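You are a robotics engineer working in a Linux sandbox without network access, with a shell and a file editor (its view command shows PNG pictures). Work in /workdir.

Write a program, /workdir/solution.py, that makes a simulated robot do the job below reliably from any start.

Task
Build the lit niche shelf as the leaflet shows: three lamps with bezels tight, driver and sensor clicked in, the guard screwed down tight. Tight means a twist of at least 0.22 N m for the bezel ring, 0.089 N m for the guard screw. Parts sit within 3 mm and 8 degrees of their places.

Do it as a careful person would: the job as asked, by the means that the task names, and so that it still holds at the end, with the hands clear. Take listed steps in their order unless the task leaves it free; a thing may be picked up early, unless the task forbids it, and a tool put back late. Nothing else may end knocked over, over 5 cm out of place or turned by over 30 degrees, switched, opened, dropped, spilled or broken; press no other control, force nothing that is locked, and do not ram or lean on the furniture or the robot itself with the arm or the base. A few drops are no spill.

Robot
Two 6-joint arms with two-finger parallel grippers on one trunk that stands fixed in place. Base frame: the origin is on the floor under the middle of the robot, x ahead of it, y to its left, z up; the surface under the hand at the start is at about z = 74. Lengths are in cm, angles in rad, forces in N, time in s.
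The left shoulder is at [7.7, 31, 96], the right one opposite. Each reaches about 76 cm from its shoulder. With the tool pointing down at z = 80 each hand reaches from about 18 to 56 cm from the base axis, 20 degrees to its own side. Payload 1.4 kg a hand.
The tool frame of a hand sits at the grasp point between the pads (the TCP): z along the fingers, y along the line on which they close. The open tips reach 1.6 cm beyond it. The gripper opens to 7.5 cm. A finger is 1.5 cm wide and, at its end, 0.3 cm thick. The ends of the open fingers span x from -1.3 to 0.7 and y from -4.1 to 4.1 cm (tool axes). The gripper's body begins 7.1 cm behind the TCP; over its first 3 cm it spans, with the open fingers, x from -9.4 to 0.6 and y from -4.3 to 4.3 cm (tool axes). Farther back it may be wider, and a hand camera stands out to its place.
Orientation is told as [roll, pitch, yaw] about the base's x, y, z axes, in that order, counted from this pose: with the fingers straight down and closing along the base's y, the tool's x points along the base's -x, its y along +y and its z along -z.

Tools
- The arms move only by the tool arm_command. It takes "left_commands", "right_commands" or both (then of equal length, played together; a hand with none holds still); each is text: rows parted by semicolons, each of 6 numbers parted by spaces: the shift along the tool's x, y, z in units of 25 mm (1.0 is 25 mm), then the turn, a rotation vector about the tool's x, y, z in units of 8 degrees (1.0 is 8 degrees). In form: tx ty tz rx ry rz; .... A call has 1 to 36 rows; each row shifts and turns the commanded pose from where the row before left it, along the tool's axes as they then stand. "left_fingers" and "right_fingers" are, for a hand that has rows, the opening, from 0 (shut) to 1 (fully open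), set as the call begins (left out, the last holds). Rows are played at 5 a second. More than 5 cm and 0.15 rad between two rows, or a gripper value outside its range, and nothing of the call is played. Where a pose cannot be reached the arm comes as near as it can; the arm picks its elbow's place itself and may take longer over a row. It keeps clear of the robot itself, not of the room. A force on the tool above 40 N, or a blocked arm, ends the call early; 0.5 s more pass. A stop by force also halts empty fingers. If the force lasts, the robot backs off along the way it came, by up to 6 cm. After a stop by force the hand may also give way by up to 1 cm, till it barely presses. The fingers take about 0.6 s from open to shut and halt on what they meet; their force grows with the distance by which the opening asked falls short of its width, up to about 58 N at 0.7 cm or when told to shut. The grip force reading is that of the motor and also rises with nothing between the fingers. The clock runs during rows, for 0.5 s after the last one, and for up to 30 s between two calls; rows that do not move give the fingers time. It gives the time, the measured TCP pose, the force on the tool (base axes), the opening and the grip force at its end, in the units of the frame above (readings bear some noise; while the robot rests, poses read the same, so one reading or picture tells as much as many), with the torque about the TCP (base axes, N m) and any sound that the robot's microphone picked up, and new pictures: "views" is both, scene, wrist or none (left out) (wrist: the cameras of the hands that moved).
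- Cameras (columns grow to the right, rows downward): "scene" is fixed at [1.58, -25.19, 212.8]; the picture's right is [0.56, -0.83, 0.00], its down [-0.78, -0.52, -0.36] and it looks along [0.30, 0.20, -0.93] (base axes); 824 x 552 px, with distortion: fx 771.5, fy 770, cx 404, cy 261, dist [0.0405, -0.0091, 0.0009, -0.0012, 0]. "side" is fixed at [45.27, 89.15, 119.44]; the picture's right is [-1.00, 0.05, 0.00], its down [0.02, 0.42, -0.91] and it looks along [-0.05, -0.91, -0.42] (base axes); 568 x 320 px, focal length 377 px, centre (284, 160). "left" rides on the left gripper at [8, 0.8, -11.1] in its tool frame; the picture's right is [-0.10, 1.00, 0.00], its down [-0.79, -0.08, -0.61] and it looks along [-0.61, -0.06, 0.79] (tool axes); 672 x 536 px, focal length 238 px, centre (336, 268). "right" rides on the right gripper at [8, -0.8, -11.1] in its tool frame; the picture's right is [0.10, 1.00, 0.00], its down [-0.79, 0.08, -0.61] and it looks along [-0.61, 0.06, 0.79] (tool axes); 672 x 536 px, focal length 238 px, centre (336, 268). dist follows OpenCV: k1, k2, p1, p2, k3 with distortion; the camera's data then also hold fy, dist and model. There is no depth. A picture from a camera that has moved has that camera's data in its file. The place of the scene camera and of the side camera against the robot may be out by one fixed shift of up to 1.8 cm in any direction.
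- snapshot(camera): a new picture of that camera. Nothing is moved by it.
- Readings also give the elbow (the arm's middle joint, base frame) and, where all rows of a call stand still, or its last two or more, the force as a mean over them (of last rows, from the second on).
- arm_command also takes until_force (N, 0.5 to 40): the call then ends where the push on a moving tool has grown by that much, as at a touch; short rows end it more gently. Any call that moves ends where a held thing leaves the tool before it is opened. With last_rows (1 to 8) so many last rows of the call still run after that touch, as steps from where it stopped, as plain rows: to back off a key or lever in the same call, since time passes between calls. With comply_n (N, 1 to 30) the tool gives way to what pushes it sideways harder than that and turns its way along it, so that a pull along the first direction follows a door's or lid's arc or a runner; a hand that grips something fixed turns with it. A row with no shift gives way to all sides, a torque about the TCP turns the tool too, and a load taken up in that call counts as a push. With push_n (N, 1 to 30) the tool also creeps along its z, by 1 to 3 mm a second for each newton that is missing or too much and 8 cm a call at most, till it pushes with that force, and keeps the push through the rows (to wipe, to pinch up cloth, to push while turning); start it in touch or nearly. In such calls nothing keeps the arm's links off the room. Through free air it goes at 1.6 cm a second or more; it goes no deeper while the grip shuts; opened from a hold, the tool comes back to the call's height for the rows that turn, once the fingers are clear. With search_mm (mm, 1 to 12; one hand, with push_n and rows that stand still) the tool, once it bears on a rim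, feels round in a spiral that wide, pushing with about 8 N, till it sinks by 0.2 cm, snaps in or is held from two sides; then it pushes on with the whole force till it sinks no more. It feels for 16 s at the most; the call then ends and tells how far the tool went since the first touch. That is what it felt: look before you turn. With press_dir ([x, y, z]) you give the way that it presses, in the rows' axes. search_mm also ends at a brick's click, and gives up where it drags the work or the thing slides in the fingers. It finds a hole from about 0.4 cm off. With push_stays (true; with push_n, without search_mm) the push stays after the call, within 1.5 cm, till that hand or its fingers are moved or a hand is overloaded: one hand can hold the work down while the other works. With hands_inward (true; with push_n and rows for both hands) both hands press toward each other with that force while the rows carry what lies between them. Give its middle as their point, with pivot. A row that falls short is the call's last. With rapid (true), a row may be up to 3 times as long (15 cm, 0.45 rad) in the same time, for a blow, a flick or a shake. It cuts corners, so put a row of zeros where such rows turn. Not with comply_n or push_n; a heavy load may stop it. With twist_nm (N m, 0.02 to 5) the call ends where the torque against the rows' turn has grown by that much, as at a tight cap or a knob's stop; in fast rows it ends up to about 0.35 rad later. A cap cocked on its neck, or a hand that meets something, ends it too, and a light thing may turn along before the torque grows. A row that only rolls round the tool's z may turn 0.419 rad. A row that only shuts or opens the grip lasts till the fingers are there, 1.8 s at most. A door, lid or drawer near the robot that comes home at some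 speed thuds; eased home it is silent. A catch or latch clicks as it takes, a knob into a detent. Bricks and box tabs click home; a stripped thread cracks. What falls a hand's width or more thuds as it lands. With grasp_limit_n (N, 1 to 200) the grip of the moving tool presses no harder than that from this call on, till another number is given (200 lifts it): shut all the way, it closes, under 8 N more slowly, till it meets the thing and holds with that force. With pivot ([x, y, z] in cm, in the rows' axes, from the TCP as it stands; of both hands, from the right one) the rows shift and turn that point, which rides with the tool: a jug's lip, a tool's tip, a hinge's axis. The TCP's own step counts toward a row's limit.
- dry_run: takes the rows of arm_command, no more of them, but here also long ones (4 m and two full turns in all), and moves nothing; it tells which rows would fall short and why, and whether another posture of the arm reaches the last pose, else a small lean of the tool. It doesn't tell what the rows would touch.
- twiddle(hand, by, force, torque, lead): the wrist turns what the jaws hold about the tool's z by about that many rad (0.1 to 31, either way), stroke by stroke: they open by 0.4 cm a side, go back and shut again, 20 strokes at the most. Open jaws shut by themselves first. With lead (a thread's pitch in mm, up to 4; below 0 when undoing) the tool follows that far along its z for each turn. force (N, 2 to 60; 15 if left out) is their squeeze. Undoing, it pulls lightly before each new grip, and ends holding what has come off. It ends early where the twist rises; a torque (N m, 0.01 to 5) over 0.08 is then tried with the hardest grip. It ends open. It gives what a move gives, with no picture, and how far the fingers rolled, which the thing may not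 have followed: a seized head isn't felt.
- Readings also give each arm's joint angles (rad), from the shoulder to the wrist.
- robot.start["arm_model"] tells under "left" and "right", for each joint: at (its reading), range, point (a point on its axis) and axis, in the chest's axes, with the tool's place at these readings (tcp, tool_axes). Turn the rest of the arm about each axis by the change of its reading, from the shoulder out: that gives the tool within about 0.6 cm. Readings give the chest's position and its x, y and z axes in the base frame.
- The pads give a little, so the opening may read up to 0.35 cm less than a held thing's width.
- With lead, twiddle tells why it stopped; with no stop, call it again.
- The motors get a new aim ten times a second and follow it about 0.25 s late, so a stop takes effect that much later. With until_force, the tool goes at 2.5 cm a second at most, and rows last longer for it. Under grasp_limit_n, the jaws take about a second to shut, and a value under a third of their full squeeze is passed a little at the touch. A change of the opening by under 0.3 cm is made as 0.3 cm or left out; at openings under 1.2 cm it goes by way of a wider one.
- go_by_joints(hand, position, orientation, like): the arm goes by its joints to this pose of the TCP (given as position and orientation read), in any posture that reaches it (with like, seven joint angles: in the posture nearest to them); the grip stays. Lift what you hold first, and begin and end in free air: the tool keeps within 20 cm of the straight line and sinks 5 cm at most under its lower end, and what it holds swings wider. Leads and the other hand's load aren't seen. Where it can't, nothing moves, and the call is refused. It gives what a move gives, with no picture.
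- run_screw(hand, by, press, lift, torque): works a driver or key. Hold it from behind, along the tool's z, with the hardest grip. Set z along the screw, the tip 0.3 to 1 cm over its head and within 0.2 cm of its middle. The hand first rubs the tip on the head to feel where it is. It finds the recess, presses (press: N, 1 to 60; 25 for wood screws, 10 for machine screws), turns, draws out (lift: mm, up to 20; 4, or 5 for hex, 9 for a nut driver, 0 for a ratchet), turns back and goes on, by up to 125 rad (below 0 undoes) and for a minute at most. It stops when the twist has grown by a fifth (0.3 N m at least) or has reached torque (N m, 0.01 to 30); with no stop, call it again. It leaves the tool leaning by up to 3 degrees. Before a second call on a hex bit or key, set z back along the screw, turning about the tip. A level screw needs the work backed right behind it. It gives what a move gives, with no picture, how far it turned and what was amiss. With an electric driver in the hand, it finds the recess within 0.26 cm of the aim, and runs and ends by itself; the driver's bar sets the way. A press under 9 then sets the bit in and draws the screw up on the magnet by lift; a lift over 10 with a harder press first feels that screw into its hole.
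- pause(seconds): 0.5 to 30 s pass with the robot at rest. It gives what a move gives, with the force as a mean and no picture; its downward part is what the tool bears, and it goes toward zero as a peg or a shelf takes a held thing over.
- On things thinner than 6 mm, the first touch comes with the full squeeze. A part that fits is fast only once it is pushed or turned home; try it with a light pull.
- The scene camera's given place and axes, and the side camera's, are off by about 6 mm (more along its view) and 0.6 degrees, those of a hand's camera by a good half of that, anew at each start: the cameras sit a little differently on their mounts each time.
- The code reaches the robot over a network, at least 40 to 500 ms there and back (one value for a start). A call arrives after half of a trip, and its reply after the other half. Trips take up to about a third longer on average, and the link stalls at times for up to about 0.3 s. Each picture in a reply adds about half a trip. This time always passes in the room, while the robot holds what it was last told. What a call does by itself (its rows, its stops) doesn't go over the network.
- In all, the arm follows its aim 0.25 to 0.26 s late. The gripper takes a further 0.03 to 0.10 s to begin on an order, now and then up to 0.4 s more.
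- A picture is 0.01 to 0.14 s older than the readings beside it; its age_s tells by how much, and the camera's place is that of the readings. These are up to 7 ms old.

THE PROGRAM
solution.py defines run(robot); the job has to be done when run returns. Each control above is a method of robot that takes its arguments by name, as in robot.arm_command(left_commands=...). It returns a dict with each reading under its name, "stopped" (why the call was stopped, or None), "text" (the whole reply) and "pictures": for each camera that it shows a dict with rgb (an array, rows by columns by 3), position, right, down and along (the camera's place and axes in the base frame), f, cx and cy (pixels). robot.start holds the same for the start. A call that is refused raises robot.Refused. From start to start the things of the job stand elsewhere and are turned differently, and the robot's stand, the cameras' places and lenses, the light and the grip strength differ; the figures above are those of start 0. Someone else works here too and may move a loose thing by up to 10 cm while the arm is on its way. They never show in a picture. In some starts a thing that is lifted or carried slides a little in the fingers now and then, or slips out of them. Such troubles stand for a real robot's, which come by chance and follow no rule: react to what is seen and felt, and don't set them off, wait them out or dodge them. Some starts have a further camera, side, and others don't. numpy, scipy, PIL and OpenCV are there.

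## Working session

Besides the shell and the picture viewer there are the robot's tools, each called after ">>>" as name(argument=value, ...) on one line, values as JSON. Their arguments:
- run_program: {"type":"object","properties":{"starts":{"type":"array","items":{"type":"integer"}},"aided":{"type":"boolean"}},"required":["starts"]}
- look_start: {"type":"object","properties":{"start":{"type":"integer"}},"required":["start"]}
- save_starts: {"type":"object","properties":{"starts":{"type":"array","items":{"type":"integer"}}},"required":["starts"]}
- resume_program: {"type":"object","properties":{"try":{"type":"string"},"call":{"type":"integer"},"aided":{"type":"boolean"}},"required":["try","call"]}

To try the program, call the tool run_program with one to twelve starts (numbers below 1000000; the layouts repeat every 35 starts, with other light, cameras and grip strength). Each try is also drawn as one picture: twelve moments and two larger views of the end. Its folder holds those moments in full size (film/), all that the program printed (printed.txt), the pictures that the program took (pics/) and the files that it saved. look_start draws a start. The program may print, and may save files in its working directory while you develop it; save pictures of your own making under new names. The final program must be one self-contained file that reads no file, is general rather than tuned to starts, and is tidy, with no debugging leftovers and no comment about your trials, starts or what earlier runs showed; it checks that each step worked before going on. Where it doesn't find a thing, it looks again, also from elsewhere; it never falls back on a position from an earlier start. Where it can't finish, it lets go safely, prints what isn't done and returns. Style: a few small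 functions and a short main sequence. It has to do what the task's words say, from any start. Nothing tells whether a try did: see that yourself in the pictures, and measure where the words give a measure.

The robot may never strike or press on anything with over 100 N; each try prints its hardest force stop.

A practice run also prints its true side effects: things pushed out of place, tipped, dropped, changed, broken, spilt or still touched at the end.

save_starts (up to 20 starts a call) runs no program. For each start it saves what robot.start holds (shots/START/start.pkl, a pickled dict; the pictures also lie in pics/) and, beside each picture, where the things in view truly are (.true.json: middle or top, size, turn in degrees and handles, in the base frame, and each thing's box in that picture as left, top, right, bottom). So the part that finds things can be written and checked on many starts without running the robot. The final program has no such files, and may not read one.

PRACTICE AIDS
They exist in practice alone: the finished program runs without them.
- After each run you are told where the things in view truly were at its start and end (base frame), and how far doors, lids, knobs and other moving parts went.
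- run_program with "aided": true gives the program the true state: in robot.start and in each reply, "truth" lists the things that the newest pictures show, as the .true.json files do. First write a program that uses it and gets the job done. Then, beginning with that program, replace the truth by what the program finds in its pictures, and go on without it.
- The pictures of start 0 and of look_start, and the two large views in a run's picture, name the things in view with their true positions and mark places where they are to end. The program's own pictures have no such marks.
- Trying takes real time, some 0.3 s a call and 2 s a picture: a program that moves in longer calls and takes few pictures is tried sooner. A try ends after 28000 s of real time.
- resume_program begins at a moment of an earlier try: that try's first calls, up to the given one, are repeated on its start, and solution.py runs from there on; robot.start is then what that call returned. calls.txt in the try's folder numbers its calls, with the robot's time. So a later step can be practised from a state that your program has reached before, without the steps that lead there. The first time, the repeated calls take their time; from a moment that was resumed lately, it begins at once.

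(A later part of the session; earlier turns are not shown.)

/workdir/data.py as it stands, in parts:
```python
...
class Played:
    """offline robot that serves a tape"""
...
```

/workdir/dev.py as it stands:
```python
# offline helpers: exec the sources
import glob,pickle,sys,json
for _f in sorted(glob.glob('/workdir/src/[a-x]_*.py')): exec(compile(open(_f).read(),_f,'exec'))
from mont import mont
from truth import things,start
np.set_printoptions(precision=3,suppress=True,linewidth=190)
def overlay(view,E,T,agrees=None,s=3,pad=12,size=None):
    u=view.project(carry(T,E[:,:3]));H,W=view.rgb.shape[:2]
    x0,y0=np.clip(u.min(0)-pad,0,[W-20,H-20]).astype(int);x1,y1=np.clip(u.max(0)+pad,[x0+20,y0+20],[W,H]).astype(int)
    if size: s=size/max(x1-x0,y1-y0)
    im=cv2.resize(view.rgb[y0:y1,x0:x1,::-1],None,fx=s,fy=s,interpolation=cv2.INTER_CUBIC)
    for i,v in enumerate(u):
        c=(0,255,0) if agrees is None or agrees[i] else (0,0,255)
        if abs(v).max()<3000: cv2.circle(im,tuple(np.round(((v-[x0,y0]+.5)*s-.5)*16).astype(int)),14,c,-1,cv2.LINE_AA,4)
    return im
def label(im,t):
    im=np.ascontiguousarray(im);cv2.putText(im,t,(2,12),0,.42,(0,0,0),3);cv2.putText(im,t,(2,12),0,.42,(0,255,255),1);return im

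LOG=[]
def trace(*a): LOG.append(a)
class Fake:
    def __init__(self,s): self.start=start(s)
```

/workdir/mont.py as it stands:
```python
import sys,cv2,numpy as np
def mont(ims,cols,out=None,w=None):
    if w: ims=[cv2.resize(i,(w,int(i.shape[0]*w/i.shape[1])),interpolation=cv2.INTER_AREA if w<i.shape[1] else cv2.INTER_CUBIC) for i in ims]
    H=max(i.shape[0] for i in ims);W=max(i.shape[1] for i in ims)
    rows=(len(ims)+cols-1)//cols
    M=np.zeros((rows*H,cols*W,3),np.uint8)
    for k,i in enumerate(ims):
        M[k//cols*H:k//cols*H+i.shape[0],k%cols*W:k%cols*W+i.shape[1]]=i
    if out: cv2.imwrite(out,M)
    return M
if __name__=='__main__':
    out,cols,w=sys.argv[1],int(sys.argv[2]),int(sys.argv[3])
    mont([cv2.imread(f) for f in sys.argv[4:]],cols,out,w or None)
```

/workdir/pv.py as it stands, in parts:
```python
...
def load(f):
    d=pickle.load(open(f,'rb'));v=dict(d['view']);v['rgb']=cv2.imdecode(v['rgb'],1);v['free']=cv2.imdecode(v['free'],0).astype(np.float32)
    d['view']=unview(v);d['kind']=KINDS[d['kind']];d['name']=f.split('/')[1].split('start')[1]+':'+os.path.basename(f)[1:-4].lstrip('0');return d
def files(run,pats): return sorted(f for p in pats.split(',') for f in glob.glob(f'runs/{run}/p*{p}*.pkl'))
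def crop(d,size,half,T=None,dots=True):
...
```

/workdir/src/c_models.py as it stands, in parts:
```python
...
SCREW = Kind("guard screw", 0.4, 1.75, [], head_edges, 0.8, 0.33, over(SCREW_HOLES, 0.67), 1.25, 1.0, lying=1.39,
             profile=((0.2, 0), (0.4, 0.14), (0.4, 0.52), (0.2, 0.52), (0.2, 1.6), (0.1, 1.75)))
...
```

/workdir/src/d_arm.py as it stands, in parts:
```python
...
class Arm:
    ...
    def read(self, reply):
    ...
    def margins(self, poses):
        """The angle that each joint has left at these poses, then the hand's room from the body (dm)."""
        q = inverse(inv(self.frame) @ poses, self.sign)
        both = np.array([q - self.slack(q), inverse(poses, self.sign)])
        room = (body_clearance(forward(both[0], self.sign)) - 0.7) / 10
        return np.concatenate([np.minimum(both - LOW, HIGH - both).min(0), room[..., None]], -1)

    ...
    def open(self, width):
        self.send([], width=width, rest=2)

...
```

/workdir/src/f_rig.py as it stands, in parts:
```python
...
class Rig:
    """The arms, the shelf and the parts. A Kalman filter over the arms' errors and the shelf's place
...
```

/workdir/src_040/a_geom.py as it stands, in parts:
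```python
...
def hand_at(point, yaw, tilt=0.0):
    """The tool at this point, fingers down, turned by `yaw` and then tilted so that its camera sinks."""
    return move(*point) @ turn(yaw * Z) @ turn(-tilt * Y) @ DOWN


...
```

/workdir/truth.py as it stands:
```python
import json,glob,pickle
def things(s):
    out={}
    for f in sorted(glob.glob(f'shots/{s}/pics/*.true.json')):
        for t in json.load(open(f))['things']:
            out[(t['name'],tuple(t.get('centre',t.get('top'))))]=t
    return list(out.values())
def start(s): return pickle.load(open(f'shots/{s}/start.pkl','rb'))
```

View /workdir/v/a.png

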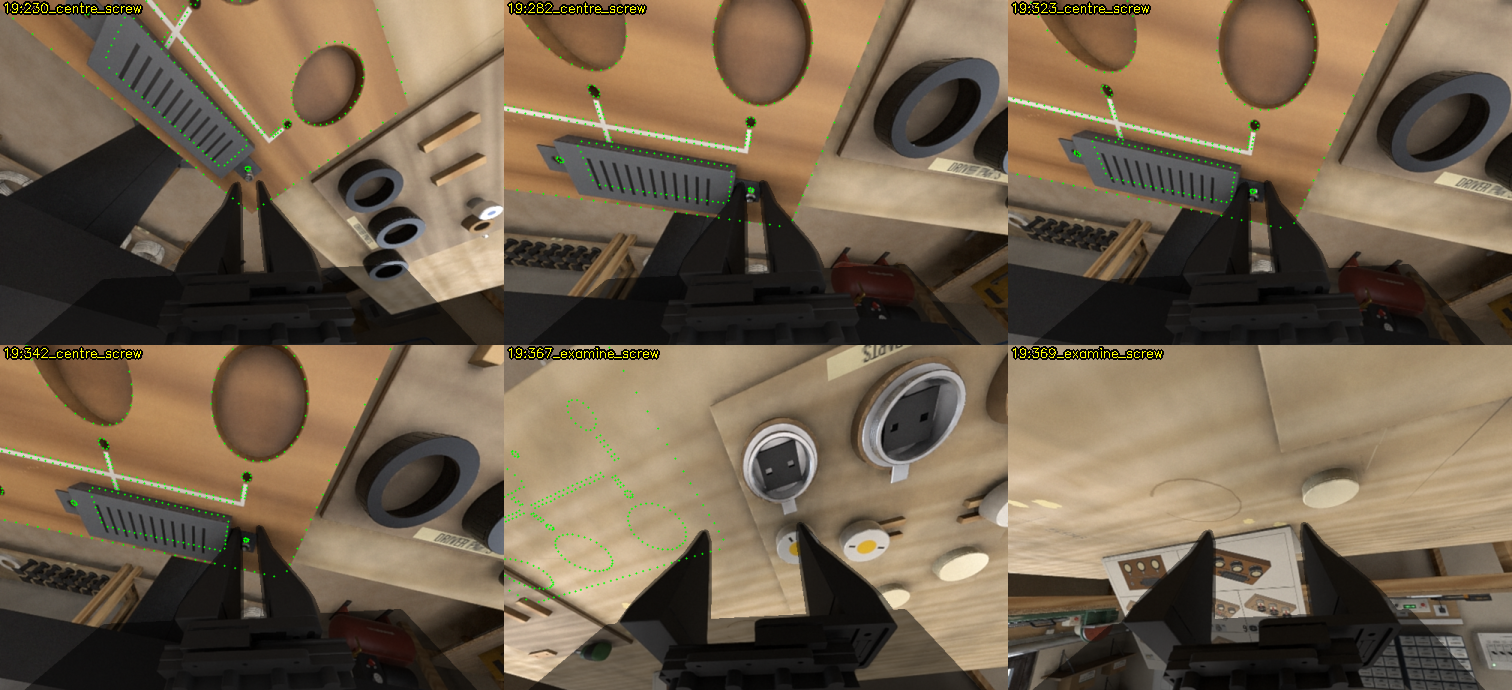

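```bash
cd /workdir && ls v | head -40; ls runs | tr '\n' ' ' | cut -c1-1500; cat start0/pics/000_scene.json | head -30; ls start0/pics; python3 - <<'E'
import json,glob
print(open(glob.glob('/workdir/shots/0/pics/*scene*.true.json')[0]).read()[:2500])
E
```

```text
a.png
b.png
c.png
m.png
004_start1 005_start0 006_start1 006_start14 006_start16 007_start16 008_start16 009_start16 010_start16 011_start16 012_start16 013_start16 014_start16 015_start16 016_start16 017_start16 018_start16 019_start16 020_start16 021_start16 022_start16 023_start16 024_start16 025_start16 026_start16 027_start16 028_start16 030_start11 030_start13 030_start15 030_start2 030_start20 030_start22 030_start24 030_start3 030_start31 030_start5 030_start7 030_start8 031_start20 032_start20 033_start0 033_start16 033_start20 033_start5 034_start0 034_start20 034_start5 035_start0 035_start16 035_start5 036_start0 036_start1 036_start16 036_start3 036_start4 036_start6 036_start8 036_start9 037_start0 037_start1 037_start3 038_start4 039_start1 039_start13 039_start16 039_start2 039_start20 039_start28 039_start3 039_start4 039_start5 039_start7 039_start8 039_start9 040_start1 040_start13 040_start16 040_start2 040_start20 040_start28 040_start3 040_start4 040_start5 040_start7 040_start8 040_start9 041_start0 041_start11 041_start13 041_start15 041_start16 041_start17 041_start19 041_start20 041_start22 041_start24 041_start34 041_start7 
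{"position": [1.58, -25.19, 212.8], "right": [0.5568, -0.8306, 0.0], "down": [-0.776, -0.5203, -0.3565], "along": [0.2961, 0.1985, -0.9343], "f": 771.5, "cx": 404.0, "cy": 261.0, "fy": 770.0, "dist": [0.0405, -0.0091, 0.0009, -0.0012, 0], "model": "radial", "age_s": 0.091}000_left.json
000_left.png
000_right.json
000_right.png
000_scene.json
000_scene.png
000_side.json
000_side.png
{"time_s": 0.0, "things": [{"name": "niche shelf", "centre": [49.8, -0.9, 75.4], "size": [30.0, 17.0, 2.8], "yaw": -8.0, "tilt": 0, "foot_top_z": [74.0, 76.8], "box": [352, 172, 527, 343]}, {"name": "lamp housing", "centre": [37.5, 40.0, 76.2], "size": [5.8, 7.1, 2.6], "yaw": -90.0, "tilt": 0, "foot_top_z": [74.9, 77.5], "box": [211, 177, 242, 208]}, {"name": "light module", "centre": [47.8, 38.8, 76.2], "size": [4.2, 4.2, 2.4], "yaw": 115.0, "tilt": 0, "foot_top_z": [75.0, 77.4], "box": [254, 144, 277, 167]}, {"name": "diffuser", "centre": [61.2, 41.1, 75.3], "size": [4.9, 4.9, 1.2], "yaw": -63.0, "tilt": 18, "foot_top_z": [73.7, 76.9], "box": [286, 95, 310, 115]}, {"name": "lamp housing", "centre": [37.5, 31.0, 76.2], "size": [5.8, 7.1, 2.6], "yaw": -90.0, "tilt": 0, "foot_top_z": [74.9, 77.5], "box": [247, 200, 279, 232]}, {"name": "light module", "centre": [48.3, 15.4, 75.2], "size": [4.2, 4.2, 2.4], "yaw": 24.0, "tilt": 0, "foot_top_z": [74.0, 76.4], "box": [354, 205, 376, 228]}, {"name": "diffuser", "centre": [59.3, 31.1, 75.5], "size": [4.9, 4.9, 1.2], "yaw": 105.0, "tilt": 0, "foot_top_z": [74.9, 76.1], "box": [320, 123, 345, 147]}, {"name": "lamp housing", "centre": [37.5, 22.0, 76.2], "size": [5.8, 7.1, 2.6], "yaw": -90.0, "tilt": 0, "foot_top_z": [74.9, 77.5], "box": [285, 224, 316, 257]}, {"name": "light module", "centre": [47.2, 22.0, 76.2], "size": [4.2, 4.2, 2.4], "yaw": -90.0,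 "tilt": 0, "foot_top_z": [75.0, 77.4], "box": [322, 189, 345, 213]}, {"name": "diffuser", "centre": [60.9, 17.5, 75.1], "size": [4.9, 4.9, 1.2], "yaw": -72.0, "tilt": 12, "foot_top_z": [73.8, 76.3], "box": [381, 152, 406, 176]}, {"name": "driver guard", "centre": [51.6, -27.6, 75.5], "size": [16.4, 4.3, 1.3], "yaw": -93.0, "tilt": 0, "foot_top_z": [74.9, 76.2], "box": [528, 295, 611, 355]}, {"name": "bezel ring", "centre": [37.7, -22.4, 76.0], "size": [5.7, 5.7, 2.3], "yaw": 82.0, "tilt": 0, "foot_top_z": [74.9, 77.2], "box": [498, 352, 522, 387]}, {"name": "bezel ring", "centre": [36.3, -30.0, 76.0], "size": [5.7, 5.7, 2.3], "yaw": -93.0, "tilt": 0, "foot_top_z": [74.9, 77.2], "box": [521, 382, 556, 417]}, {"name": "bezel ring", "centre": [32.5, -43.3, 75.7], "size": [5.7, 5.7, 2.3], "yaw": -165.0, "tilt": 12, "foot_top_z": [73.8, 77.7], "box": [576, 446, 614, 482]}, {"name": "plug-in driver", "centre": [44.6, -25.2, 76.6], "size": [11.0, 3.6, 3.2], "yaw": -93.0, "tilt": 0, "foot_top_z": [75.0, 78.2], "box": [508, 318, 573, 373]}, {"name": "touch sensor", "centre": [
```

View /workdir/start0/pics/000_scene.png

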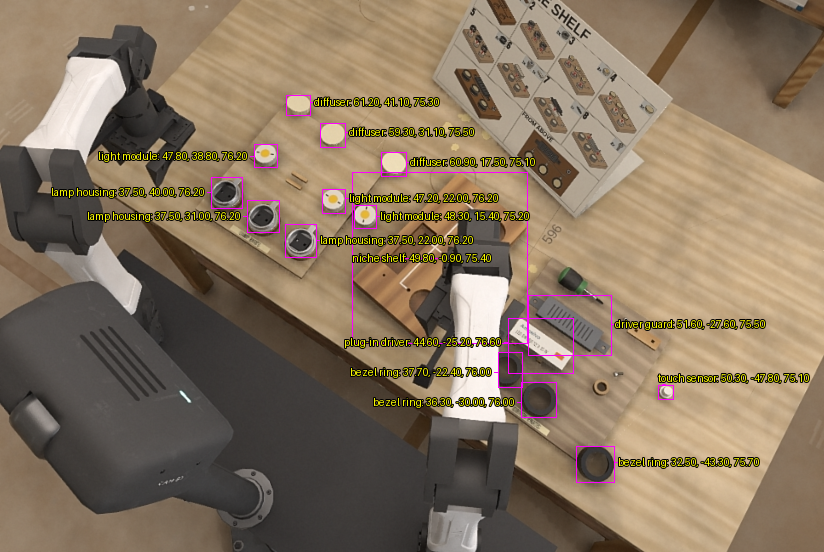

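```bash
cd /workdir && cat t60.py; cat data.py | head -60; cat build.py
```

```text
from data import *
import sys
T=tape0('runs/040_start'+sys.argv[1]);side=sys.argv[2];sg=SIDES[side]
# commanded pose tracked from the rows
cmd=None
np.set_printoptions(precision=0,suppress=True,linewidth=200)
for n,(name,a,r) in enumerate(T):
    if name=='start': cmd=read_pose(r,side);continue
    if name=='go_by_joints' and a['hand']==side:
        M=move(*a['position']);M[:3,:3]=Rotation.from_euler('xyz',a['orientation']).as_matrix();cmd=M@DOWN
    k=0
    if name=='arm_command' and side+'_commands' in a:
        for row in a[side+'_commands'].split(';'):
            cmd=cmd@pose_of(np.array(row.split(),float)*np.repeat([2.5,np.radians(8)],3));k+=1
        if r['stopped']: cmd=read_pose(r,side)
    if int(sys.argv[3])<=n<=int(sys.argv[4]):
        q=inverse(read_pose(r,side),sg);aim=inverse(cmd,sg)
        print(n,k,a.get(side+'_fingers'),'q',q*1000,'q-aim',(q-aim)*1000,'F',np.array(r[side+'_contact_force']),r[side+'_ft_torque'][2],r[side+'_width'])
from dev import *
KINDS={k.name:k for k in PARTS}
def tape0(d):
    f=open(d+'/tape.pkl','rb');out=[]
    try:
        while 1: out.append(pickle.load(f))
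    except EOFError: return out
def pic(p): return dict(p,rgb=cv2.imdecode(p['rgb'],1))
def read_pose(r,side):
    M=move(*r[side+'_position']);M[:3,:3]=Rotation.from_euler('xyz',r[side+'_orientation']).as_matrix();return M@DOWN
def true_pose(t):
    k=KINDS.get(t['name']);T=move(*t['centre'][:2],t['foot_top_z'][1])@turn(np.radians(t['yaw'])*Z)
    return T@move(y=-.65) if k is HOUSING else T
def unview(d):
    v=View.__new__(View);v.__dict__=dict(d)
    v.image=cv2.GaussianBlur(v.rgb.astype(np.float32),(0,0),.6);return v
class Played:
    """offline robot that serves a tape"""
    Refused=KeyError
    def __init__(self,run):
        self.tape=tape0(glob.glob('runs/'+run)[0]);self.n=0;self.start=self.serve('start')
    def serve(self,name):
        was,a,r=self.tape[self.n];assert was==name,(was,name,self.n);self.n+=1
        return dict(r,pictures={c:pic(p) for c,p in r.get('pictures',{}).items()})
    def __getattr__(self,name): return lambda **a:self.serve(name)
# build.py MAIN [run_folder call]: development build, optionally replaying a tape up to a call
import glob,sys
src=''.join(open(f).read() for f in sorted(glob.glob('/workdir/src/[a-x]_*.py')))
tail="""

_run = run
def run(robot):
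    try: _run(Tape(robot))
    except Exception:
        say(traceback.format_exc()); print('EXC')
"""
if len(sys.argv)>2: tail+=f"REPLAY = ({glob.glob('/workdir/runs/'+sys.argv[2]+'*')[0]!r}, {int(sys.argv[3])})\n"
open('/workdir/solution.py','w').write(src+open('/workdir/debug.py').read()+'\n\n'+open(sys.argv[1]).read()+tail)
compile(open('/workdir/solution.py').read(),'s','exec')
```

```bash
cd /workdir && for s in 11 15 20; do echo "== $s"; awk '/===== screw/{r=1} /===== fasten/{if(r){f=1;n=0; r=0; print "-- fasten"}} /=====/&&!/fasten/{f=0} f&&/stroke|  end|centre|TROUBLE|! |track|check/{print}' runs/041_start$s/out.txt | sed 's/  */ /g; s/\[ /[/g; s/ \]/]/g; s/the commanded pose.*//; s/False//' | awk '/stroke/{printf "%s", $0; next}{print}' | cut -c1-130 | head -48; done
```

```text
== 11
-- fasten
 199 centre [338. -112.2 785.4] 92.1
 204 stroke 0.0 0.79 36.9 [-0.5 -0.5 0.4] -0.05 205 end 1.3 0.79 37.5 [-0.8 1.9 -0.3] 0.08 lag -27 
 209 stroke 1.3 0.78 44.7 [-0.2 0.1 0.7] 0.02 210 end 1.3 0.79 45.5 [-0.2 0.8 0.2] 0.09 lag -24 
 214 stroke 2.6 0.78 44.4 [-1.1 -0.3 0.2] -0.04 215 end 1.3 0.78 45.4 [-0.4 2.4 0.] 0.17 lag -28 
 217 centre [338.8 -111.4 785.2] 92.0
 220 stroke 3.9 0.78 44.4 [1.1 -0.4 0.7] -0.02 221 end 1.3 0.78 45.1 [-0.1 -1.1 0.7] 0.04 lag -16 
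 225 stroke 5.2 0.78 45.8 [0.6 -0.2 0.7] -0.03 226 end 1.3 0.78 45.3 [-0.3 0.1 0.3] 0.03 lag -21 
 230 stroke 6.5 0.78 45.5 [0.5 -0.4 0.8] 0.02 231 end 1.3 0.78 45.3 [-0.4 -0.1 0.4] 0.05 lag -19 
 233 centre [339.1 -111.7 784.8] 92.3
 236 stroke 7.8 0.78 46.5 [0.8 -0.3 1.4] 0.01 237 ! 586.9 right ['stopped in row 9 (right hand): the force on the tool passed its 
 237 end 0.8 0.78 46.4 [0.8 -1.5 1.6] -0.04 lag 0 
 240 stroke 8.6 0.79 38.3 [0.4 0.6 1.5] 0.0 241 end 1.3 0.79 38.1 [-0.9 0.5 1.5] 0.07 lag -8 
 247 stroke 9.9 0.78 45.6 [-2.4 0.9 1.4] 0.04 248 end 1.3 0.79 46.4 [0.3 2. 1.2] 0.14 lag -27 
 250 centre [340.1 -112. 785.1] 92.2
 253 stroke 11.2 0.79 45.7 [1.1 0.7 1.3] 0.0 254 end 1.3 0.79 45.8 [-0.7 -0.4 0.8] 0.22 lag -33 
 258 stroke 12.5 0.79 45.4 [1.5 0.5 1.2] 0.01 259 end 1.3 0.78 44.3 [-0.8 -0.6 1.] 0.2 lag -33 
 263 stroke 13.8 0.79 44.3 [-0. 0.6 1.1] -0.05 264 end 1.3 0.78 44.0 [-1. 1.6 0.9] 0.12 lag -29 
 266 centre [340.1 -111.7 785.] 92.2
 267 ! 651.2 right ['stopped in row 6 (right hand): the force on the tool passed its limit at 40 N (the readings are from after th
 270 stroke 15.1 0.78 45.2 [1.3 -0.7 1.4] 0.0 271 end 1.3 0.78 45.4 [-0.7 -0.3 1.2] 0.04 lag -10 
 273 ! 663.4 right ['stopped in row 5 (right hand): the force on the tool passed its limit at 40 N (the readings are from after th
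 277 stroke 16.4 0.78 44.9 [1.6 -0.4 1.4] -0.01 278 end 1.3 0.79 45.8 [-0.6 0.5 1.4] 0.26 lag -35 
 283 stroke 17.7 0.78 45.3 [-0.2 0.7 1.5] -0.02 284 end 1.3 0.78 45.9 [-0.3 0.2 1.3] 0.24 lag -28 
 286 centre [340.2 -110.7 785.4] 92.2
 289 stroke 19.0 0.79 45.2 [2.4 -0.5 0.8] -0.03 290 end 1.3 0.78 43.6 [-0.5 -2.1 0.7] 0.06 lag -10 
 294 stroke 20.3 0.77 45.8 [1.8 -0.8 0.7] -0.02 295 end 1.3 0.78 45.3 [-0.7 -1.7 0.4] 0.06 lag -14 
 299 stroke 21.6 0.78 45.4 [1.6 -0.4 0.7] 0.0 300 end 1.3 0.78 45.3 [-0.9 -1.2 0.1] 0.12 lag -20 
 302 centre [338. -110.1 785.2] 92.1
 305 stroke 22.9 0.78 45.0 [0.8 -0.9 1.1] 0.02 306 end 1.3 0.78 45.5 [0.5 0.6 0.6] 0.11 lag -9 
 308 ! 741.1 right ['stopped in row 14 (right hand): the force on the tool passed its limit at 40 N (the readings are from after t
 312 stroke 24.2 0.79 45.0 [-2.5 5.9 0.8] -0.02 313 end 1.3 0.78 44.3 [-0.3 8.9 0.] 0.04 lag -4 
 317 stroke 25.5 0.78 46.3 [0.7 3.9 0.9] 0.01 318 end 1.3 0.78 46.0 [0. 4.7 0.1] 0.1 lag -8 
 320 centre [338.4 -106.1 784.5] 91.6
 325 stroke 26.8 0.77 46.9 [1.9 0.5 1.7] -0.02 326 end 1.3 0.77 47.4 [-0.7 -0.8 1.6] 0.08 lag -2 
 331 stroke 28.1 0.81 37.8 [-6.1 0.8 1.7] -0.05 332 end 1.2 0.81 37.3 [-0.5 8.6 1.6] 0.65 lag -66 
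 336 stroke 29.3 0.78 47.1 [2.6 1.9 1.9] 0.02 337 end 1.3 0.78 46.9 [1.5 1.4 1.4] 0.07 lag -20 
 339 TROUBLE the shelf is not where it was
 364 centre [340.8 -102. 785.4] 74.9
 369 stroke 0.0 0.78 45.8 [-0.9 0.5 1.3] -0.01 370 end 1.3 0.78 46.1 [2.6 1.1 0.7] 0.04 lag -7 
 374 stroke 1.3 0.77 45.9 [-0.3 -2.2 2.1] 0.0 375 end 1.3 0.77 45.8 [-0.8 -0.4 2.3] 0.01 lag -7 
 379 stroke 2.6 0.79 45.1 [0.2 -1.1 0.3] 0.03 380 end 1.3 0.79 45.3 [0.6 0.7 0.4] 0.08 lag -7 
 382 centre [341. -102.5 785.4] 75.1
 385 stroke 3.9 0.77 45.7 [-0. -0.6 0.2] 0.04 386 end 1.3 0.78 45.9 [1.3 1.2 -0.2] 0.05 lag -12 
 390 stroke 5.2 0.77 45.7 [0.1 -0.1 0.3] 0.0 391 end 1.3 0.77 46.3 [1.6 1.2 0.4] 0.06 lag -8 
 395 stroke 6.5 0.78 45.5 [0.4 1. 0.5] -0.01 396 end 1.3 0.77 45.1 [3.1 1.2 0.7] 0.09 lag -7 
 398 centre [341.9 -102.2 785.3] 75.2
 401 stroke 7.8 0.77 46.5 [-0.1 0.7 1.1] 0.02 402 end 1.3 0.77 46.1 [3. 0.7 0.7] 0.06 lag 1 
== 15
-- fasten
 198 centre [287.8 -91.3 785.] 91.8
 205 stroke 0.0 0.78 39.8 [1.7 -0.8 1.] 0.02 206 end 2.9 0.78 40.8 [-1.6 0.5 0.9] 0.14 lag -15 
 212 stroke 2.9 0.78 39.3 [0.5 -0.8 1.] -0.02 213 end 2.9 0.78 39.7 [-0.9 0.6 0.9] 0.09 lag -6 
 220 stroke 5.7 0.78 38.5 [-1.6 -0.5 1.2] -0.03 221 end 2.9 0.78 38.1 [1.5 0.6 1.3] 0.08 lag -7 
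 223 centre [288.5 -91.4 785.5] 91.6
 228 stroke 8.6 0.78 38.5 [0.6 -0.2 0.5] -0.03 229 end 2.9 0.78 38.5 [-1.5 0.6 0.5] 0.08 lag 7 
 235 stroke 11.4 0.78 38.9 [-1.4 0. 1.9] 0.0 236 end 2.9 0.78 38.9 [0.1 0.7 1.6] 0.02 lag 0 
 242 stroke 14.3 0.78 38.9 [-1. 0.3 0.6] -0.02 243 end 2.9 0.78 39.2 [0.3 0.8 1.1] 0.03 lag 0 
 245 centre [288.5 -91.2 785.2] 91.4
 250 stroke 17.2 0.78 38.8 [-0.1 -0.4 2.5] -0.03 251 end 2.9 0.78 40.6 [0.8 0.5 2.6] 0.03 lag 5 
 257 stroke 20.0 0.78 38.9 [1. 0. 2.9] -0.01 258 end 2.9 0.78 38.5 [-0. 0.2 2.9] 0.04 lag 4 
 264 stroke 22.9 0.78 40.2 [0.7 0.1 1.] -0.03 265 end 2.9 0.78 39.4 [0.2 1. 1.4] 0.06 lag 4 
 267 centre [289. -90.1 785.9] 91.6
 272 stroke 25.7 0.78 39.4 [0.4 -0.4 1.2] 0.04 273 end 2.9 0.78 39.0 [-0.6 0.1 1.2] -0.01 lag 6 
 279 stroke 28.6 0.78 38.9 [1.5 -0.2 1.3] -0.04 280 end 2.9 0.78 39.0 [-1.6 0.2 1.5] 0.06 lag 8 
 286 stroke 31.5 0.78 40.6 [1.8 0.1 0.7] 0.01 287 end 2.9 0.78 40.6 [-1.9 1. 0.6] 0.04 lag 15 
 289 centre [288.6 -89.5 785.8] 91.5
 294 stroke 34.3 0.78 39.1 [0.6 0.5 -0.2] -0.01 295 end 2.9 0.76 40.4 [-0.2 -0.1 0.5] -0.02 lag 5 
 301 stroke 37.2 0.78 40.2 [1.1 -0.1 0.2] 0.01 302 end 2.9 0.76 40.0 [2.3 0.6 0.8] 0.06 lag 4 
 305 stroke 40.0 0.0 5.6 [1.8 -0.7 2.5] 0.02 305 TROUBLE the fingers did not get the guard screw
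 313 centre [287.2 -87.9 784.8] 91.4
 321 stroke 0.0 0.78 40.8 [1.3 -0.4 -0.] 0.05 322 end 2.9 0.78 40.6 [2.5 -0.2 0.5] 0.11 lag -12 
 328 stroke 2.9 0.78 39.3 [0.2 -0.7 -0.5] 0.0 329 end 2.9 0.78 39.2 [2.4 -0.4 0.6] 0.11 lag -8 
 335 stroke 5.7 0.78 39.2 [-0. -0.3 -0.3] -0.02 336 end 2.9 0.78 39.8 [4.1 0.3 0.6] 0.08 lag -9 
 338 centre [287.8 -87.9 785.7] 91.4
 343 stroke 8.6 0.73 41.1 [-0.6 -0. -0.6] 0.0 344 end 2.9 0.73 41.2 [3.7 0.1 0.5] 0.03 lag -7 
 350 stroke 11.4 0.73 39.1 [-0.5 0.1 0.] 0.01 351 end 2.9 0.73 39.8 [3.1 1.2 0.1] 0.13 lag -8 
 357 stroke 14.3 0.73 39.5 [0.1 -0. -0.8] 0.04 358 end 2.9 0.76 39.6 [4.5 1. 0.7] 0.11 lag -6 
 360 centre [288.1 -87.5 785.4] 91.4
 365 stroke 17.2 0.73 39.8 [-0.4 -0.1 -0.5] 0.06 366 end 2.9 0.76 40.2 [4.1 0.4 0.8] 0.07 lag -2 
 372 stroke 20.0 0.73 38.9 [1.5 -0. 0.3] 0.02 373 end 2.9 0.73 39.1 [1.4 0.4 1.2] 0.07 lag -3 
 376 stroke 22.9 0.0 20.7 [1.6 -0.5 2.5] 0.0 376 TROUBLE the fingers did not get the guard screw
== 20
-- fasten
 218 centre [285.7 -12.9 784.9] 92.0
 222 stroke 0.0 0.76 38.2 [0.1 -0.3 0.8] 0.03 223 end 2.1 0.8 39.0 [1.6 0.1 0.9] 0.08 lag -10 
 227 stroke 2.1 0.76 47.4 [-1.5 -0.3 0.1] 0.01 228 end 2.1 0.8 48.4 [3.1 2.4 0.7] 0.29 lag -22 
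 232 stroke 4.2 0.76 47.2 [-1.1 0.4 0.1] 0.03 233 end 2.1 0.8 47.9 [2.4 1.8 0.5] 0.21 lag -31 
 235 centre [287. -13.8 785.] 92.0
 238 stroke 6.2 0.8 45.4 [0.1 0.3 0.5] 0.02 239 end 2.1 0.8 46.5 [-0.1 0.9 1.] 0.08 lag -11 
 243 stroke 8.3 0.8 46.5 [-0.9 0.8 0.4] 0.04 244 end 2.1 0.76 46.7 [1.3 1.6 0.8] 0.1 lag -15 
 248 stroke 10.4 0.8 47.1 [-0.8 0.6 0.6] -0.01 249 end 2.1 0.8 47.7 [0.9 2.4 0.6] 0.05 lag -13 
 251 centre [288.4 -14.2 784.9] 92.4
 254 stroke 12.5 0.76 48.8 [0.7 0.4 1.] 0.03 255 end 2.1 0.76 48.4 [-2.6 -0.6 1.3] 0.16 lag -18 
 259 stroke 14.6 0.8 46.9 [-0.5 1.2 1.] -0.01 260 end 2.1 0.8 47.9 [-1.1 1. 1.6] 0.1 lag -14 
 264 stroke 16.6 0.8 47.0 [-1.4 0.7 0.9] -0.02 265 end 2.1 0.76 47.0 [-1. 1.5 0.9] 0.12 lag -13 
 267 centre [289.3 -13.9 785.1] 92.6
 270 stroke 18.7 0.76 47.8 [-0.7 -0.2 1.] -0.02 271 end 2.1 0.76 47.2 [-1.6 -0.2 1.6] 0.13 lag -20 
 276 stroke 20.8 0.8 46.8 [-2.1 1.5 1.] -0.04 277 end 2.1 0.8 47.2 [-0.6 1.7 1.1] 0.09 lag -16 
 282 stroke 22.9 0.8 46.5 [-1.4 1.4 1.4] 0.02 283 end 2.1 0.8 46.1 [-1.3 1.3 1.4] 0.07 lag -11 
 285 centre [287.4 -12.3 785.6] 92.5
 288 stroke 25.0 0.8 47.5 [-0.7 -0. 0.3] -0.01 289 end 2.1 0.8 47.2 [1. 0.7 0.8] 0.11 lag -8 
 293 stroke 27.0 0.8 47.5 [-0.6 0.4 0.4] 0.04 294 end 2.1 0.76 47.4 [0.9 1.1 0.1] 0.15 lag -10 
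 298 stroke 29.1 0.76 47.5 [-0.5 0.4 0.1] 0.01 299 end 2.1 0.76 47.5 [0.9 1.1 0.7] 0.11 lag -12 
 301 centre [286.8 -11.6 785.5] 92.4
 304 stroke 31.2 0.8 46.8 [0.9 0.1 0.1] -0.02 305 end 2.1 0.8 46.6 [-0.2 -0.4 0.6] 0.07 lag -12 
 309 stroke 33.3 0.76 47.5 [0.2 0.3 -0.1] -0.01 310 end 2.1 0.76 47.4 [-0.2 -0.1 0.5] 0.08 lag -8 
 314 stroke 35.4 0.76 47.2 [-2. 1.1 -0.1] -0.01 315 end 2.1 0.8 48.0 [1.2 1.6 0.2] 0.09 lag -14 
 317 centre [286.5 -11.7 785.1] 92.3
 320 stroke 37.4 0.76 48.0 [0.7 0.7 0.4] 0.0 321 end 2.1 0.76 47.0 [2.3 3. 0.8] 0.15 lag -15 
 325 stroke 39.5 0.76 47.7 [-0.4 0.9 0.5] 0.01 326 end 2.1 0.76 47.6 [1.3 3.1 0.9] 0.17 lag -19 
 333 stroke 41.6 0.8 29.6 [-0.6 0.7 0.4] -0.02 334 end 2.1 0.8 29.5 [1.1 2.9 1.] 0.06 lag -11 
 336 centre [285.4 -11.2 785.] 92.2
 342 stroke 43.7 0.8 25.2 [-0.4 0.7 0.8] -0.01 343 end 2.1 0.8 25.0 [0.8 0.8 1.] 0.07 lag -19 
 350 stroke 45.8 0.8 23.7 [0.3 0.5 0.6] -0.08 351 end 2.1 0.8 24.0 [0.6 1. 1.] 0.06 lag -12 
 355 stroke 47.8 0.72 60.2 [-0.8 1. 1.] 0.0 356 end 2.1 0.72 60.3 [0.4 1. 1.3] 0.12 lag -26 
 358 centre [285.5 -10.3 785.1] 92.1
 362 track guard screw 0.22 [0.3 -0.4 0.3] tilt 0.0
 362 TROUBLE the guard screw is not where it was
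 370 centre [285.6 -9.6 785.1] 92.1
 375 stroke 0.0 0.8 36.9 [0. -0.3 0.8] 0.01 376 end 2.0 0.8 36.0 [1.2 2.3 0.9] 0.08 lag -19 
 381 stroke 2.0 0.76 47.2 [-1.2 0.4 0.7] 0.03 382 end 2.0 0.76 46.8 [1.8 3.9 1.] 0.13 lag -24 
 386 stroke 3.9 0.76 48.0 [-0.6 0.6 0.8] 0.04 387 end 2.0 0.76 48.2 [1.6 3.2 0.9] 0.2 lag -20 
 389 centre [285.7 -9.3 785.1] 92.1
 392 stroke 5.9 0.76 47.2 [0.1 -0.1 0.8] 0.02 393 end 2.0 0.76 46.9 [0.9 2.3 0.7] 0.12 lag -25 
 397 stroke 7.8 0.76 48.7 [-0.3 0. 1.] 0.01 398 end 2.0 0.72 47.6 [1.6 3.3 1.7] 0.08 lag -19 
 402 stroke 9.8 0.72 60.1 [-0.1 0.6 1.3] 0.03 403 end 2.0 0.72 60.2 [1.4 3.2 1.5] 0.11 lag -27 
 405 centre [285.2 -9.2 785.1] 92.1
 407 stroke 11.7 0.8 37.2 [-0.2 0.6 0.9] -0.01 408 end 2.0 0.8 36.7 [1.5 2. 0.9] 0.11 lag -19 
 412 stroke 13.6 0.76 47.5 [-0.5 0.5 0.7] 0.02 413 end 2.0 0.76 47.7 [1.1 2. 0.6] 0.17 lag -26 
 417 stroke 15.6 0.76 47.2 [-0.8 -0.1 0.8] 0.01 418 end 2.0 0.76 47.3 [0.8 1.4 0.4] 0.2 lag -25 
```

```bash
cd /workdir && rm -f v/a.png; python3 - <<'E'
from pv import *
ims=[]
for run in ('041_start20','041_start15'):
    fs=files(run,'centre_screw,check_screw')
    print(len(fs))
    for f in fs[:16]:
        d=load(f);d['pose']=d['shelf']@SCREW.seats[0];ims.append(crop(d,190,32,dots=False))
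mont(ims,8,'v/a.png')
E
```

```text
21
9
```

View /workdir/v/a.png

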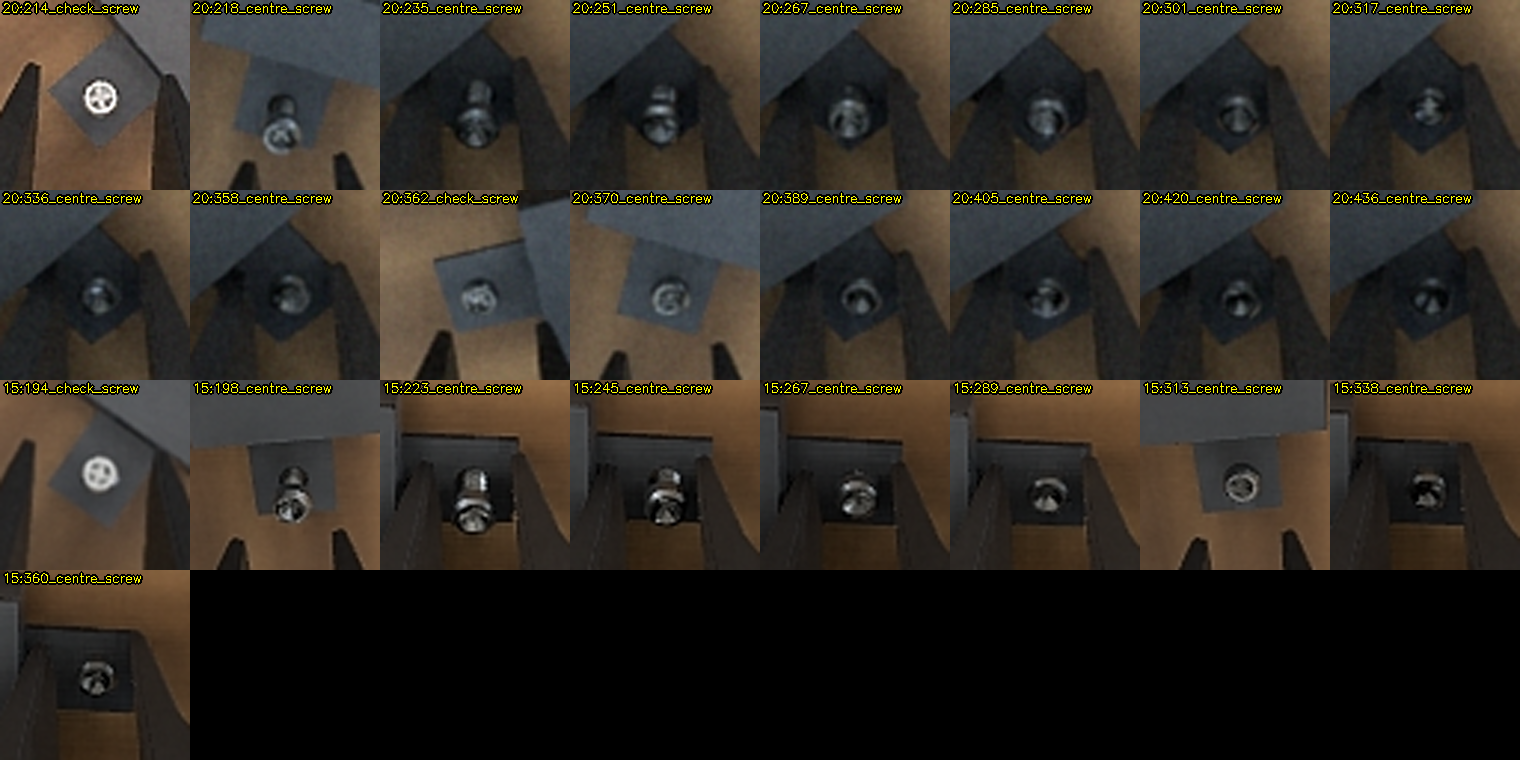

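```bash
cd /workdir && sed -i "s#tape0('runs/040_start'+sys.argv\[1\])#tape0('runs/%s_start%s'%tuple(sys.argv[1].split('_')))#" t60.py && cat dev.py | head -20; python3 t60.py 041_11 right 233 240; python3 t60.py 041_11 right 264 274;  python3 t60.py 041_11 right 305 312; python3 t60.py 041_19 left 326 345; python3 - <<'E'
from data import *
np.set_printoptions(precision=2,suppress=True,linewidth=200)
r=Played('041_start11');rig=Rig(r)
for a in rig.arms:
    print(a.side)
    for yaw in np.arange(0,3.2,.26): print(round(yaw,2),a.margins(hand_at([33.8,-11.2,78.5],yaw)))
E
```

```text
# offline helpers: exec the sources
import glob,pickle,sys,json
for _f in sorted(glob.glob('/workdir/src/[a-x]_*.py')): exec(compile(open(_f).read(),_f,'exec'))
from mont import mont
from truth import things,start
np.set_printoptions(precision=3,suppress=True,linewidth=190)
def overlay(view,E,T,agrees=None,s=3,pad=12,size=None):
    u=view.project(carry(T,E[:,:3]));H,W=view.rgb.shape[:2]
    x0,y0=np.clip(u.min(0)-pad,0,[W-20,H-20]).astype(int);x1,y1=np.clip(u.max(0)+pad,[x0+20,y0+20],[W,H]).astype(int)
    if size: s=size/max(x1-x0,y1-y0)
    im=cv2.resize(view.rgb[y0:y1,x0:x1,::-1],None,fx=s,fy=s,interpolation=cv2.INTER_CUBIC)
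    for i,v in enumerate(u):
        c=(0,255,0) if agrees is None or agrees[i] else (0,0,255)
        if abs(v).max()<3000: cv2.circle(im,tuple(np.round(((v-[x0,y0]+.5)*s-.5)*16).astype(int)),14,c,-1,cv2.LINE_AA,4)
    return im
def label(im,t):
    im=np.ascontiguousarray(im);cv2.putText(im,t,(2,12),0,.42,(0,0,0),3);cv2.putText(im,t,(2,12),0,.42,(0,255,255),1);return im

LOG=[]
def trace(*a): LOG.append(a)
233 1 None q [ 448.  482. 2064.  649. 1531. 1806.] q-aim [ -8.  -3.  -5.   8.  -5. -12.] F [-1. -1.  3.] 0.02 1.59
234 14 None q [ 495.  630. 1811.  743. 1535.  562.] q-aim [-9. -7. -3.  2.  1. -4.] F [ 2. -1.  4.] -0.03 1.57
235 4 0.0 q [ 497.  631. 1809.  744. 1533.  559.] q-aim [-7. -6. -5.  2. -1. -7.] F [-1. -2.  2.] 0.02 0.79
236 2 0.0 q [ 498.  632. 1808.  746. 1535.  560.] q-aim [-6. -5. -7.  4.  1. -6.] F [-1. -1.  3.] 0.01 0.78
237 11 None q [ 442.  548. 1952.  692. 1541. 1304.] q-aim [0. 0. 0. 0. 0. 0.] F [-1.  0. -1.] -0.04 0.78
238 2 0.21466666666666664 q [ 456.  548. 1953.  688. 1540. 1300.] q-aim [ 1. -6. -6.  7.  5.  3.] F [-1. -1.  2.] -0.03 1.57
239 10 None q [ 504.  630. 1809.  740. 1541.  567.] q-aim [-1. -7. -6. -2.  7. -1.] F [-0.  0.  1.] -0.05 1.59
240 4 0.0 q [ 505.  630. 1809.  744. 1545.  563.] q-aim [-1. -7. -5.  2. 10. -5.] F [-0. -0.  2.] 0.0 0.79
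264 11 None q [ 445.  492. 2048.  653. 1530. 1778.] q-aim [  1. -14.  -6.   6. -15. -29.] F [ 1. -2.  6.] 0.12 0.78
265 2 0.21466666666666664 q [ 443.  491. 2049.  652. 1527. 1799.] q-aim [-2. -8. -0.  6. -9. -8.] F [4. 1. 2.] -0.01 1.57
266 1 None q [ 445.  493. 2047.  654. 1528. 1797.] q-aim [  0.  -6.  -2.   8.  -8. -11.] F [ 0. -0.  2.] 0.02 1.57
267 14 None q [ 445.  550. 1949.  700. 1512. 1346.] q-aim [0. 0. 0. 0. 0. 0.] F [ 0.  0. -0.] 0.01 1.59
268 10 None q [ 488.  644. 1791.  760. 1519.  555.] q-aim [ -1.  -7.  -0.   9. -16.   3.] F [-1. -1.  1.] 0.02 1.59
269 4 0.0 q [ 488.  644. 1790.  760. 1522.  555.] q-aim [ -1.  -7.  -1.   9. -13.   3.] F [-2. -0.  2.] 0.0 0.81
270 2 0.0 q [ 487.  644. 1790.  760. 1522.  554.] q-aim [ -2.  -7.  -1.   9. -13.   2.] F [-1.  1.  1.] 0.0 0.78
271 11 None q [ 439.  495. 2045.  661. 1526. 1793.] q-aim [ -1. -13.  -8.  15. -19. -10.] F [1. 0. 6.] 0.04 0.78
272 2 0.21466666666666664 q [ 438.  492. 2050.  658. 1521. 1796.] q-aim [ -2.  -8.   1.  13. -15.  -7.] F [ 1. -1.  3.] 0.03 1.57
273 14 None q [ 431.  515. 2012.  679. 1504. 1593.] q-aim [0. 0. 0. 0. 0. 0.] F [ 1.  1. -0.] 0.0 1.59
274 12 None q [ 485.  647. 1782.  762. 1528.  556.] q-aim [-2. -7. -3.  9. -7.  6.] F [4. 2. 1.] -0.05 1.59
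305 2 0.0 q [ 503.  630. 1809.  745. 1540.  568.] q-aim [-5. -7. -3.  3.  3. -1.] F [-0. -2.  2.] 0.02 0.78
306 11 None q [ 456.  483. 2061.  640. 1541. 1814.] q-aim [ -5. -11. -11.   0.  -6.  -9.] F [ 2. -0.  2.] 0.11 0.78
307 2 0.21466666666666664 q [ 454.  486. 2057.  646. 1535. 1812.] q-aim [ -6.  -1. -11.   7.  -4. -11.] F [2. 0. 3.] -0.07 1.57
308 14 None q [ 502.  618. 1799.  741. 1521.  570.] q-aim [0. 0. 0. 0. 0. 0.] F [ 2. -0.  2.] 0.02 1.59
309 9 None q [ 507.  625. 1822.  732. 1512.  580.] q-aim [  0.  -3.  -5.  -4. -25.  11.] F [0. 1. 3.] -0.03 1.59
310 9 None q [ 505.  628. 1819.  735. 1508.  575.] q-aim [  5.  -2.  -6.  -1. -29.  13.] F [4. 2. 2.] 0.01 1.59
311 4 0.0 q [ 506.  629. 1816.  732. 1503.  574.] q-aim [  6.  -0.  -9.  -5. -35.  12.] F [0. 1. 4.] -0.02 0.81
312 2 0.0 q [ 506.  628. 1818.  730. 1502.  572.] q-aim [  6.  -2.  -7.  -7. -35.  10.] F [-1.  2.  3.] -0.02 0.79
326 9 None q [1020. 1308.  498. 1324. 1516. -577.] q-aim [  3. -10.   9. -10.  -2.  11.] F [-2.  2.  0.] -0.04 1.59
327 4 0.0 q [1019. 1301.  510. 1313. 1524. -576.] q-aim [  1. -17.  21. -21.   5.  11.] F [-0.  2. -0.] 0.0 0.81
328 2 0.0 q [1019. 1290.  532. 1298. 1523. -578.] q-aim [  2. -28.  43. -36.   5.  10.] F [ 1. -1.  1.] 0.01 0.79
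329 11 None q [ 1052.  1275.   568.  1418.  1521. -1812.] q-aim [  3. -41.  43.  97.  11.  44.] F [-3.  1.  6.] 0.11 0.78
330 2 0.21466666666666664 q [ 1051.  1279.   557.  1406.  1526. -1816.] q-aim [  2. -24.  38.  87.   7.  40.] F [-1.  2.  3.] 0.03 1.6
331 14 None q [1019. 1296.  520. 1293. 1520. -583.] q-aim [  2. -32.  51. -51.   1.   5.] F [ 0. -1.  0.] -0.03 1.58
332 4 0.0 q [1017. 1299.  513. 1303. 1526. -582.] q-aim [  0. -28.  44. -41.   7.   7.] F [0. 2. 0.] -0.03 0.82
333 2 0.0 q [1017. 1291.  526. 1292. 1525. -580.] q-aim [ -1. -36.  57. -52.   6.   8.] F [ 6. -9.  0.] -0.01 0.8
334 11 None q [ 1049.  1298.   523.  1440.  1525. -1804.] q-aim [ -0. -31.  24. 106.  15.  52.] F [-7. 10.  6.] 0.1 0.8
335 2 0.21466666666666664 q [ 1052.  1304.   505.  1435.  1530. -1822.] q-aim [  2. -11.  12. 102.  11.  34.] F [ 3. -5.  2.] -0.02 1.62
336 14 None q [1018. 1325.  462. 1332. 1520. -581.] q-aim [  1. -19.  26. -28.   1.   7.] F [ 0. -1.  1.] -0.03 1.6
337 9 None q [1019. 1302.  506. 1302. 1517. -581.] q-aim [  0. -28.  42. -45.  -2.   6.] F [ 0. -1.  1.] 0.03 1.6
338 4 0.0 q [1018. 1292.  525. 1291. 1527. -579.] q-aim [ -0. -38.  61. -56.   9.   8.] F [ 1. -2.  1.] -0.01 0.81
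339 2 0.0 q [1018. 1315.  481. 1320. 1526. -581.] q-aim [ -1. -16.  17. -26.   8.   6.] F [-1.  2.  1.] 0.01 0.78
340 11 None q [ 1053.  1296.   529.  1431.  1526. -1810.] q-aim [  2. -36.  38.  93.  16.  44.] F [-6. 12.  4.] -0.05 0.79
341 2 0.21466666666666664 q [ 1051.  1299.   525.  1414.  1530. -1818.] q-aim [  0. -21.  40.  78.  11.  37.] F [-4.  4.  2.] 0.0 1.6
342 1 None q [ 1051.  1299.   524.  1415.  1530. -1818.] q-aim [  0. -21.  39.  79.  11.  37.] F [-2.  2.  2.] 0.01 1.6
343 14 None q [1026. 1298.  509. 1344. 1541. -620.] q-aim [  5. -28.  44.  -6.  24. -35.] F [-7. 10.  1.] -0.39 1.68
344 9 None q [1045. 1289.  471. 1443. 1500. -883.] q-aim [0. 0. 0. 0. 0. 0.] F [-1. -2.  4.] 0.02 1.56
345 7 None q [1013. 1331.  491. 1299. 1517. -598.] q-aim [ -6.  13.   9. -43.   1. -10.] F [-2.  3.  1.] -0.03 1.59
left
0.0 [1.67 0.79 0.29 0.25 1.53 1.15 0.83]
0.26 [1.68 0.88 0.46 0.34 1.53 0.9  0.85]
0.52 [1.69 0.95 0.61 0.41 1.53 0.65 0.93]
0.78 [1.69 1.01 0.73 0.47 1.53 0.39 1.05]
1.04 [1.69 1.07 0.83 0.52 1.53 0.12 1.2 ]
1.3 [ 1.67  1.11  0.92  0.56  1.53 -0.15  1.11]
1.56 [ 1.66  1.15  0.98  0.59  1.53 -0.42  1.  ]
1.82 [ 1.64  1.17  1.03  0.61  1.53 -0.71  0.9 ]
2.08 [ 1.61  1.18  1.05  0.62  1.53 -0.99  0.8 ]
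2.34 [ 1.59  1.18  1.04  0.62  1.53 -0.89  0.71]
2.6 [ 1.56  1.16  1.02  0.61  1.53 -0.61  0.65]
2.86 [ 1.54  1.14  0.97  0.58  1.53 -0.33  0.61]
3.12 [ 1.53  1.1   0.89  0.55  1.53 -0.05  0.59]
right
0.0 [2.05 1.44 1.21 0.84 1.53 1.53 0.82]
0.26 [2.02 1.43 1.23 0.83 1.53 1.76 0.84]
0.52 [1.99 1.42 1.24 0.83 1.53 1.99 0.91]
0.78 [1.96 1.43 1.24 0.83 1.53 1.89 1.03]
1.04 [1.93 1.44 1.22 0.83 1.53 1.66 1.19]
1.3 [1.91 1.45 1.19 0.85 1.53 1.43 1.11]
1.56 [1.89 1.48 1.15 0.86 1.53 1.19 1.  ]
1.82 [1.87 1.5  1.11 0.89 1.53 0.95 0.9 ]
2.08 [1.86 1.54 1.05 0.91 1.53 0.7  0.8 ]
2.34 [1.85 1.57 1.   0.93 1.53 0.44 0.71]
2.6 [1.86 1.6  0.94 0.95 1.53 0.18 0.65]
2.86 [ 1.88  1.63  0.9   0.97  1.53 -0.1   0.6 ]
3.12 [ 1.9   1.66  0.86  0.98  1.53 -0.38  0.59]
```

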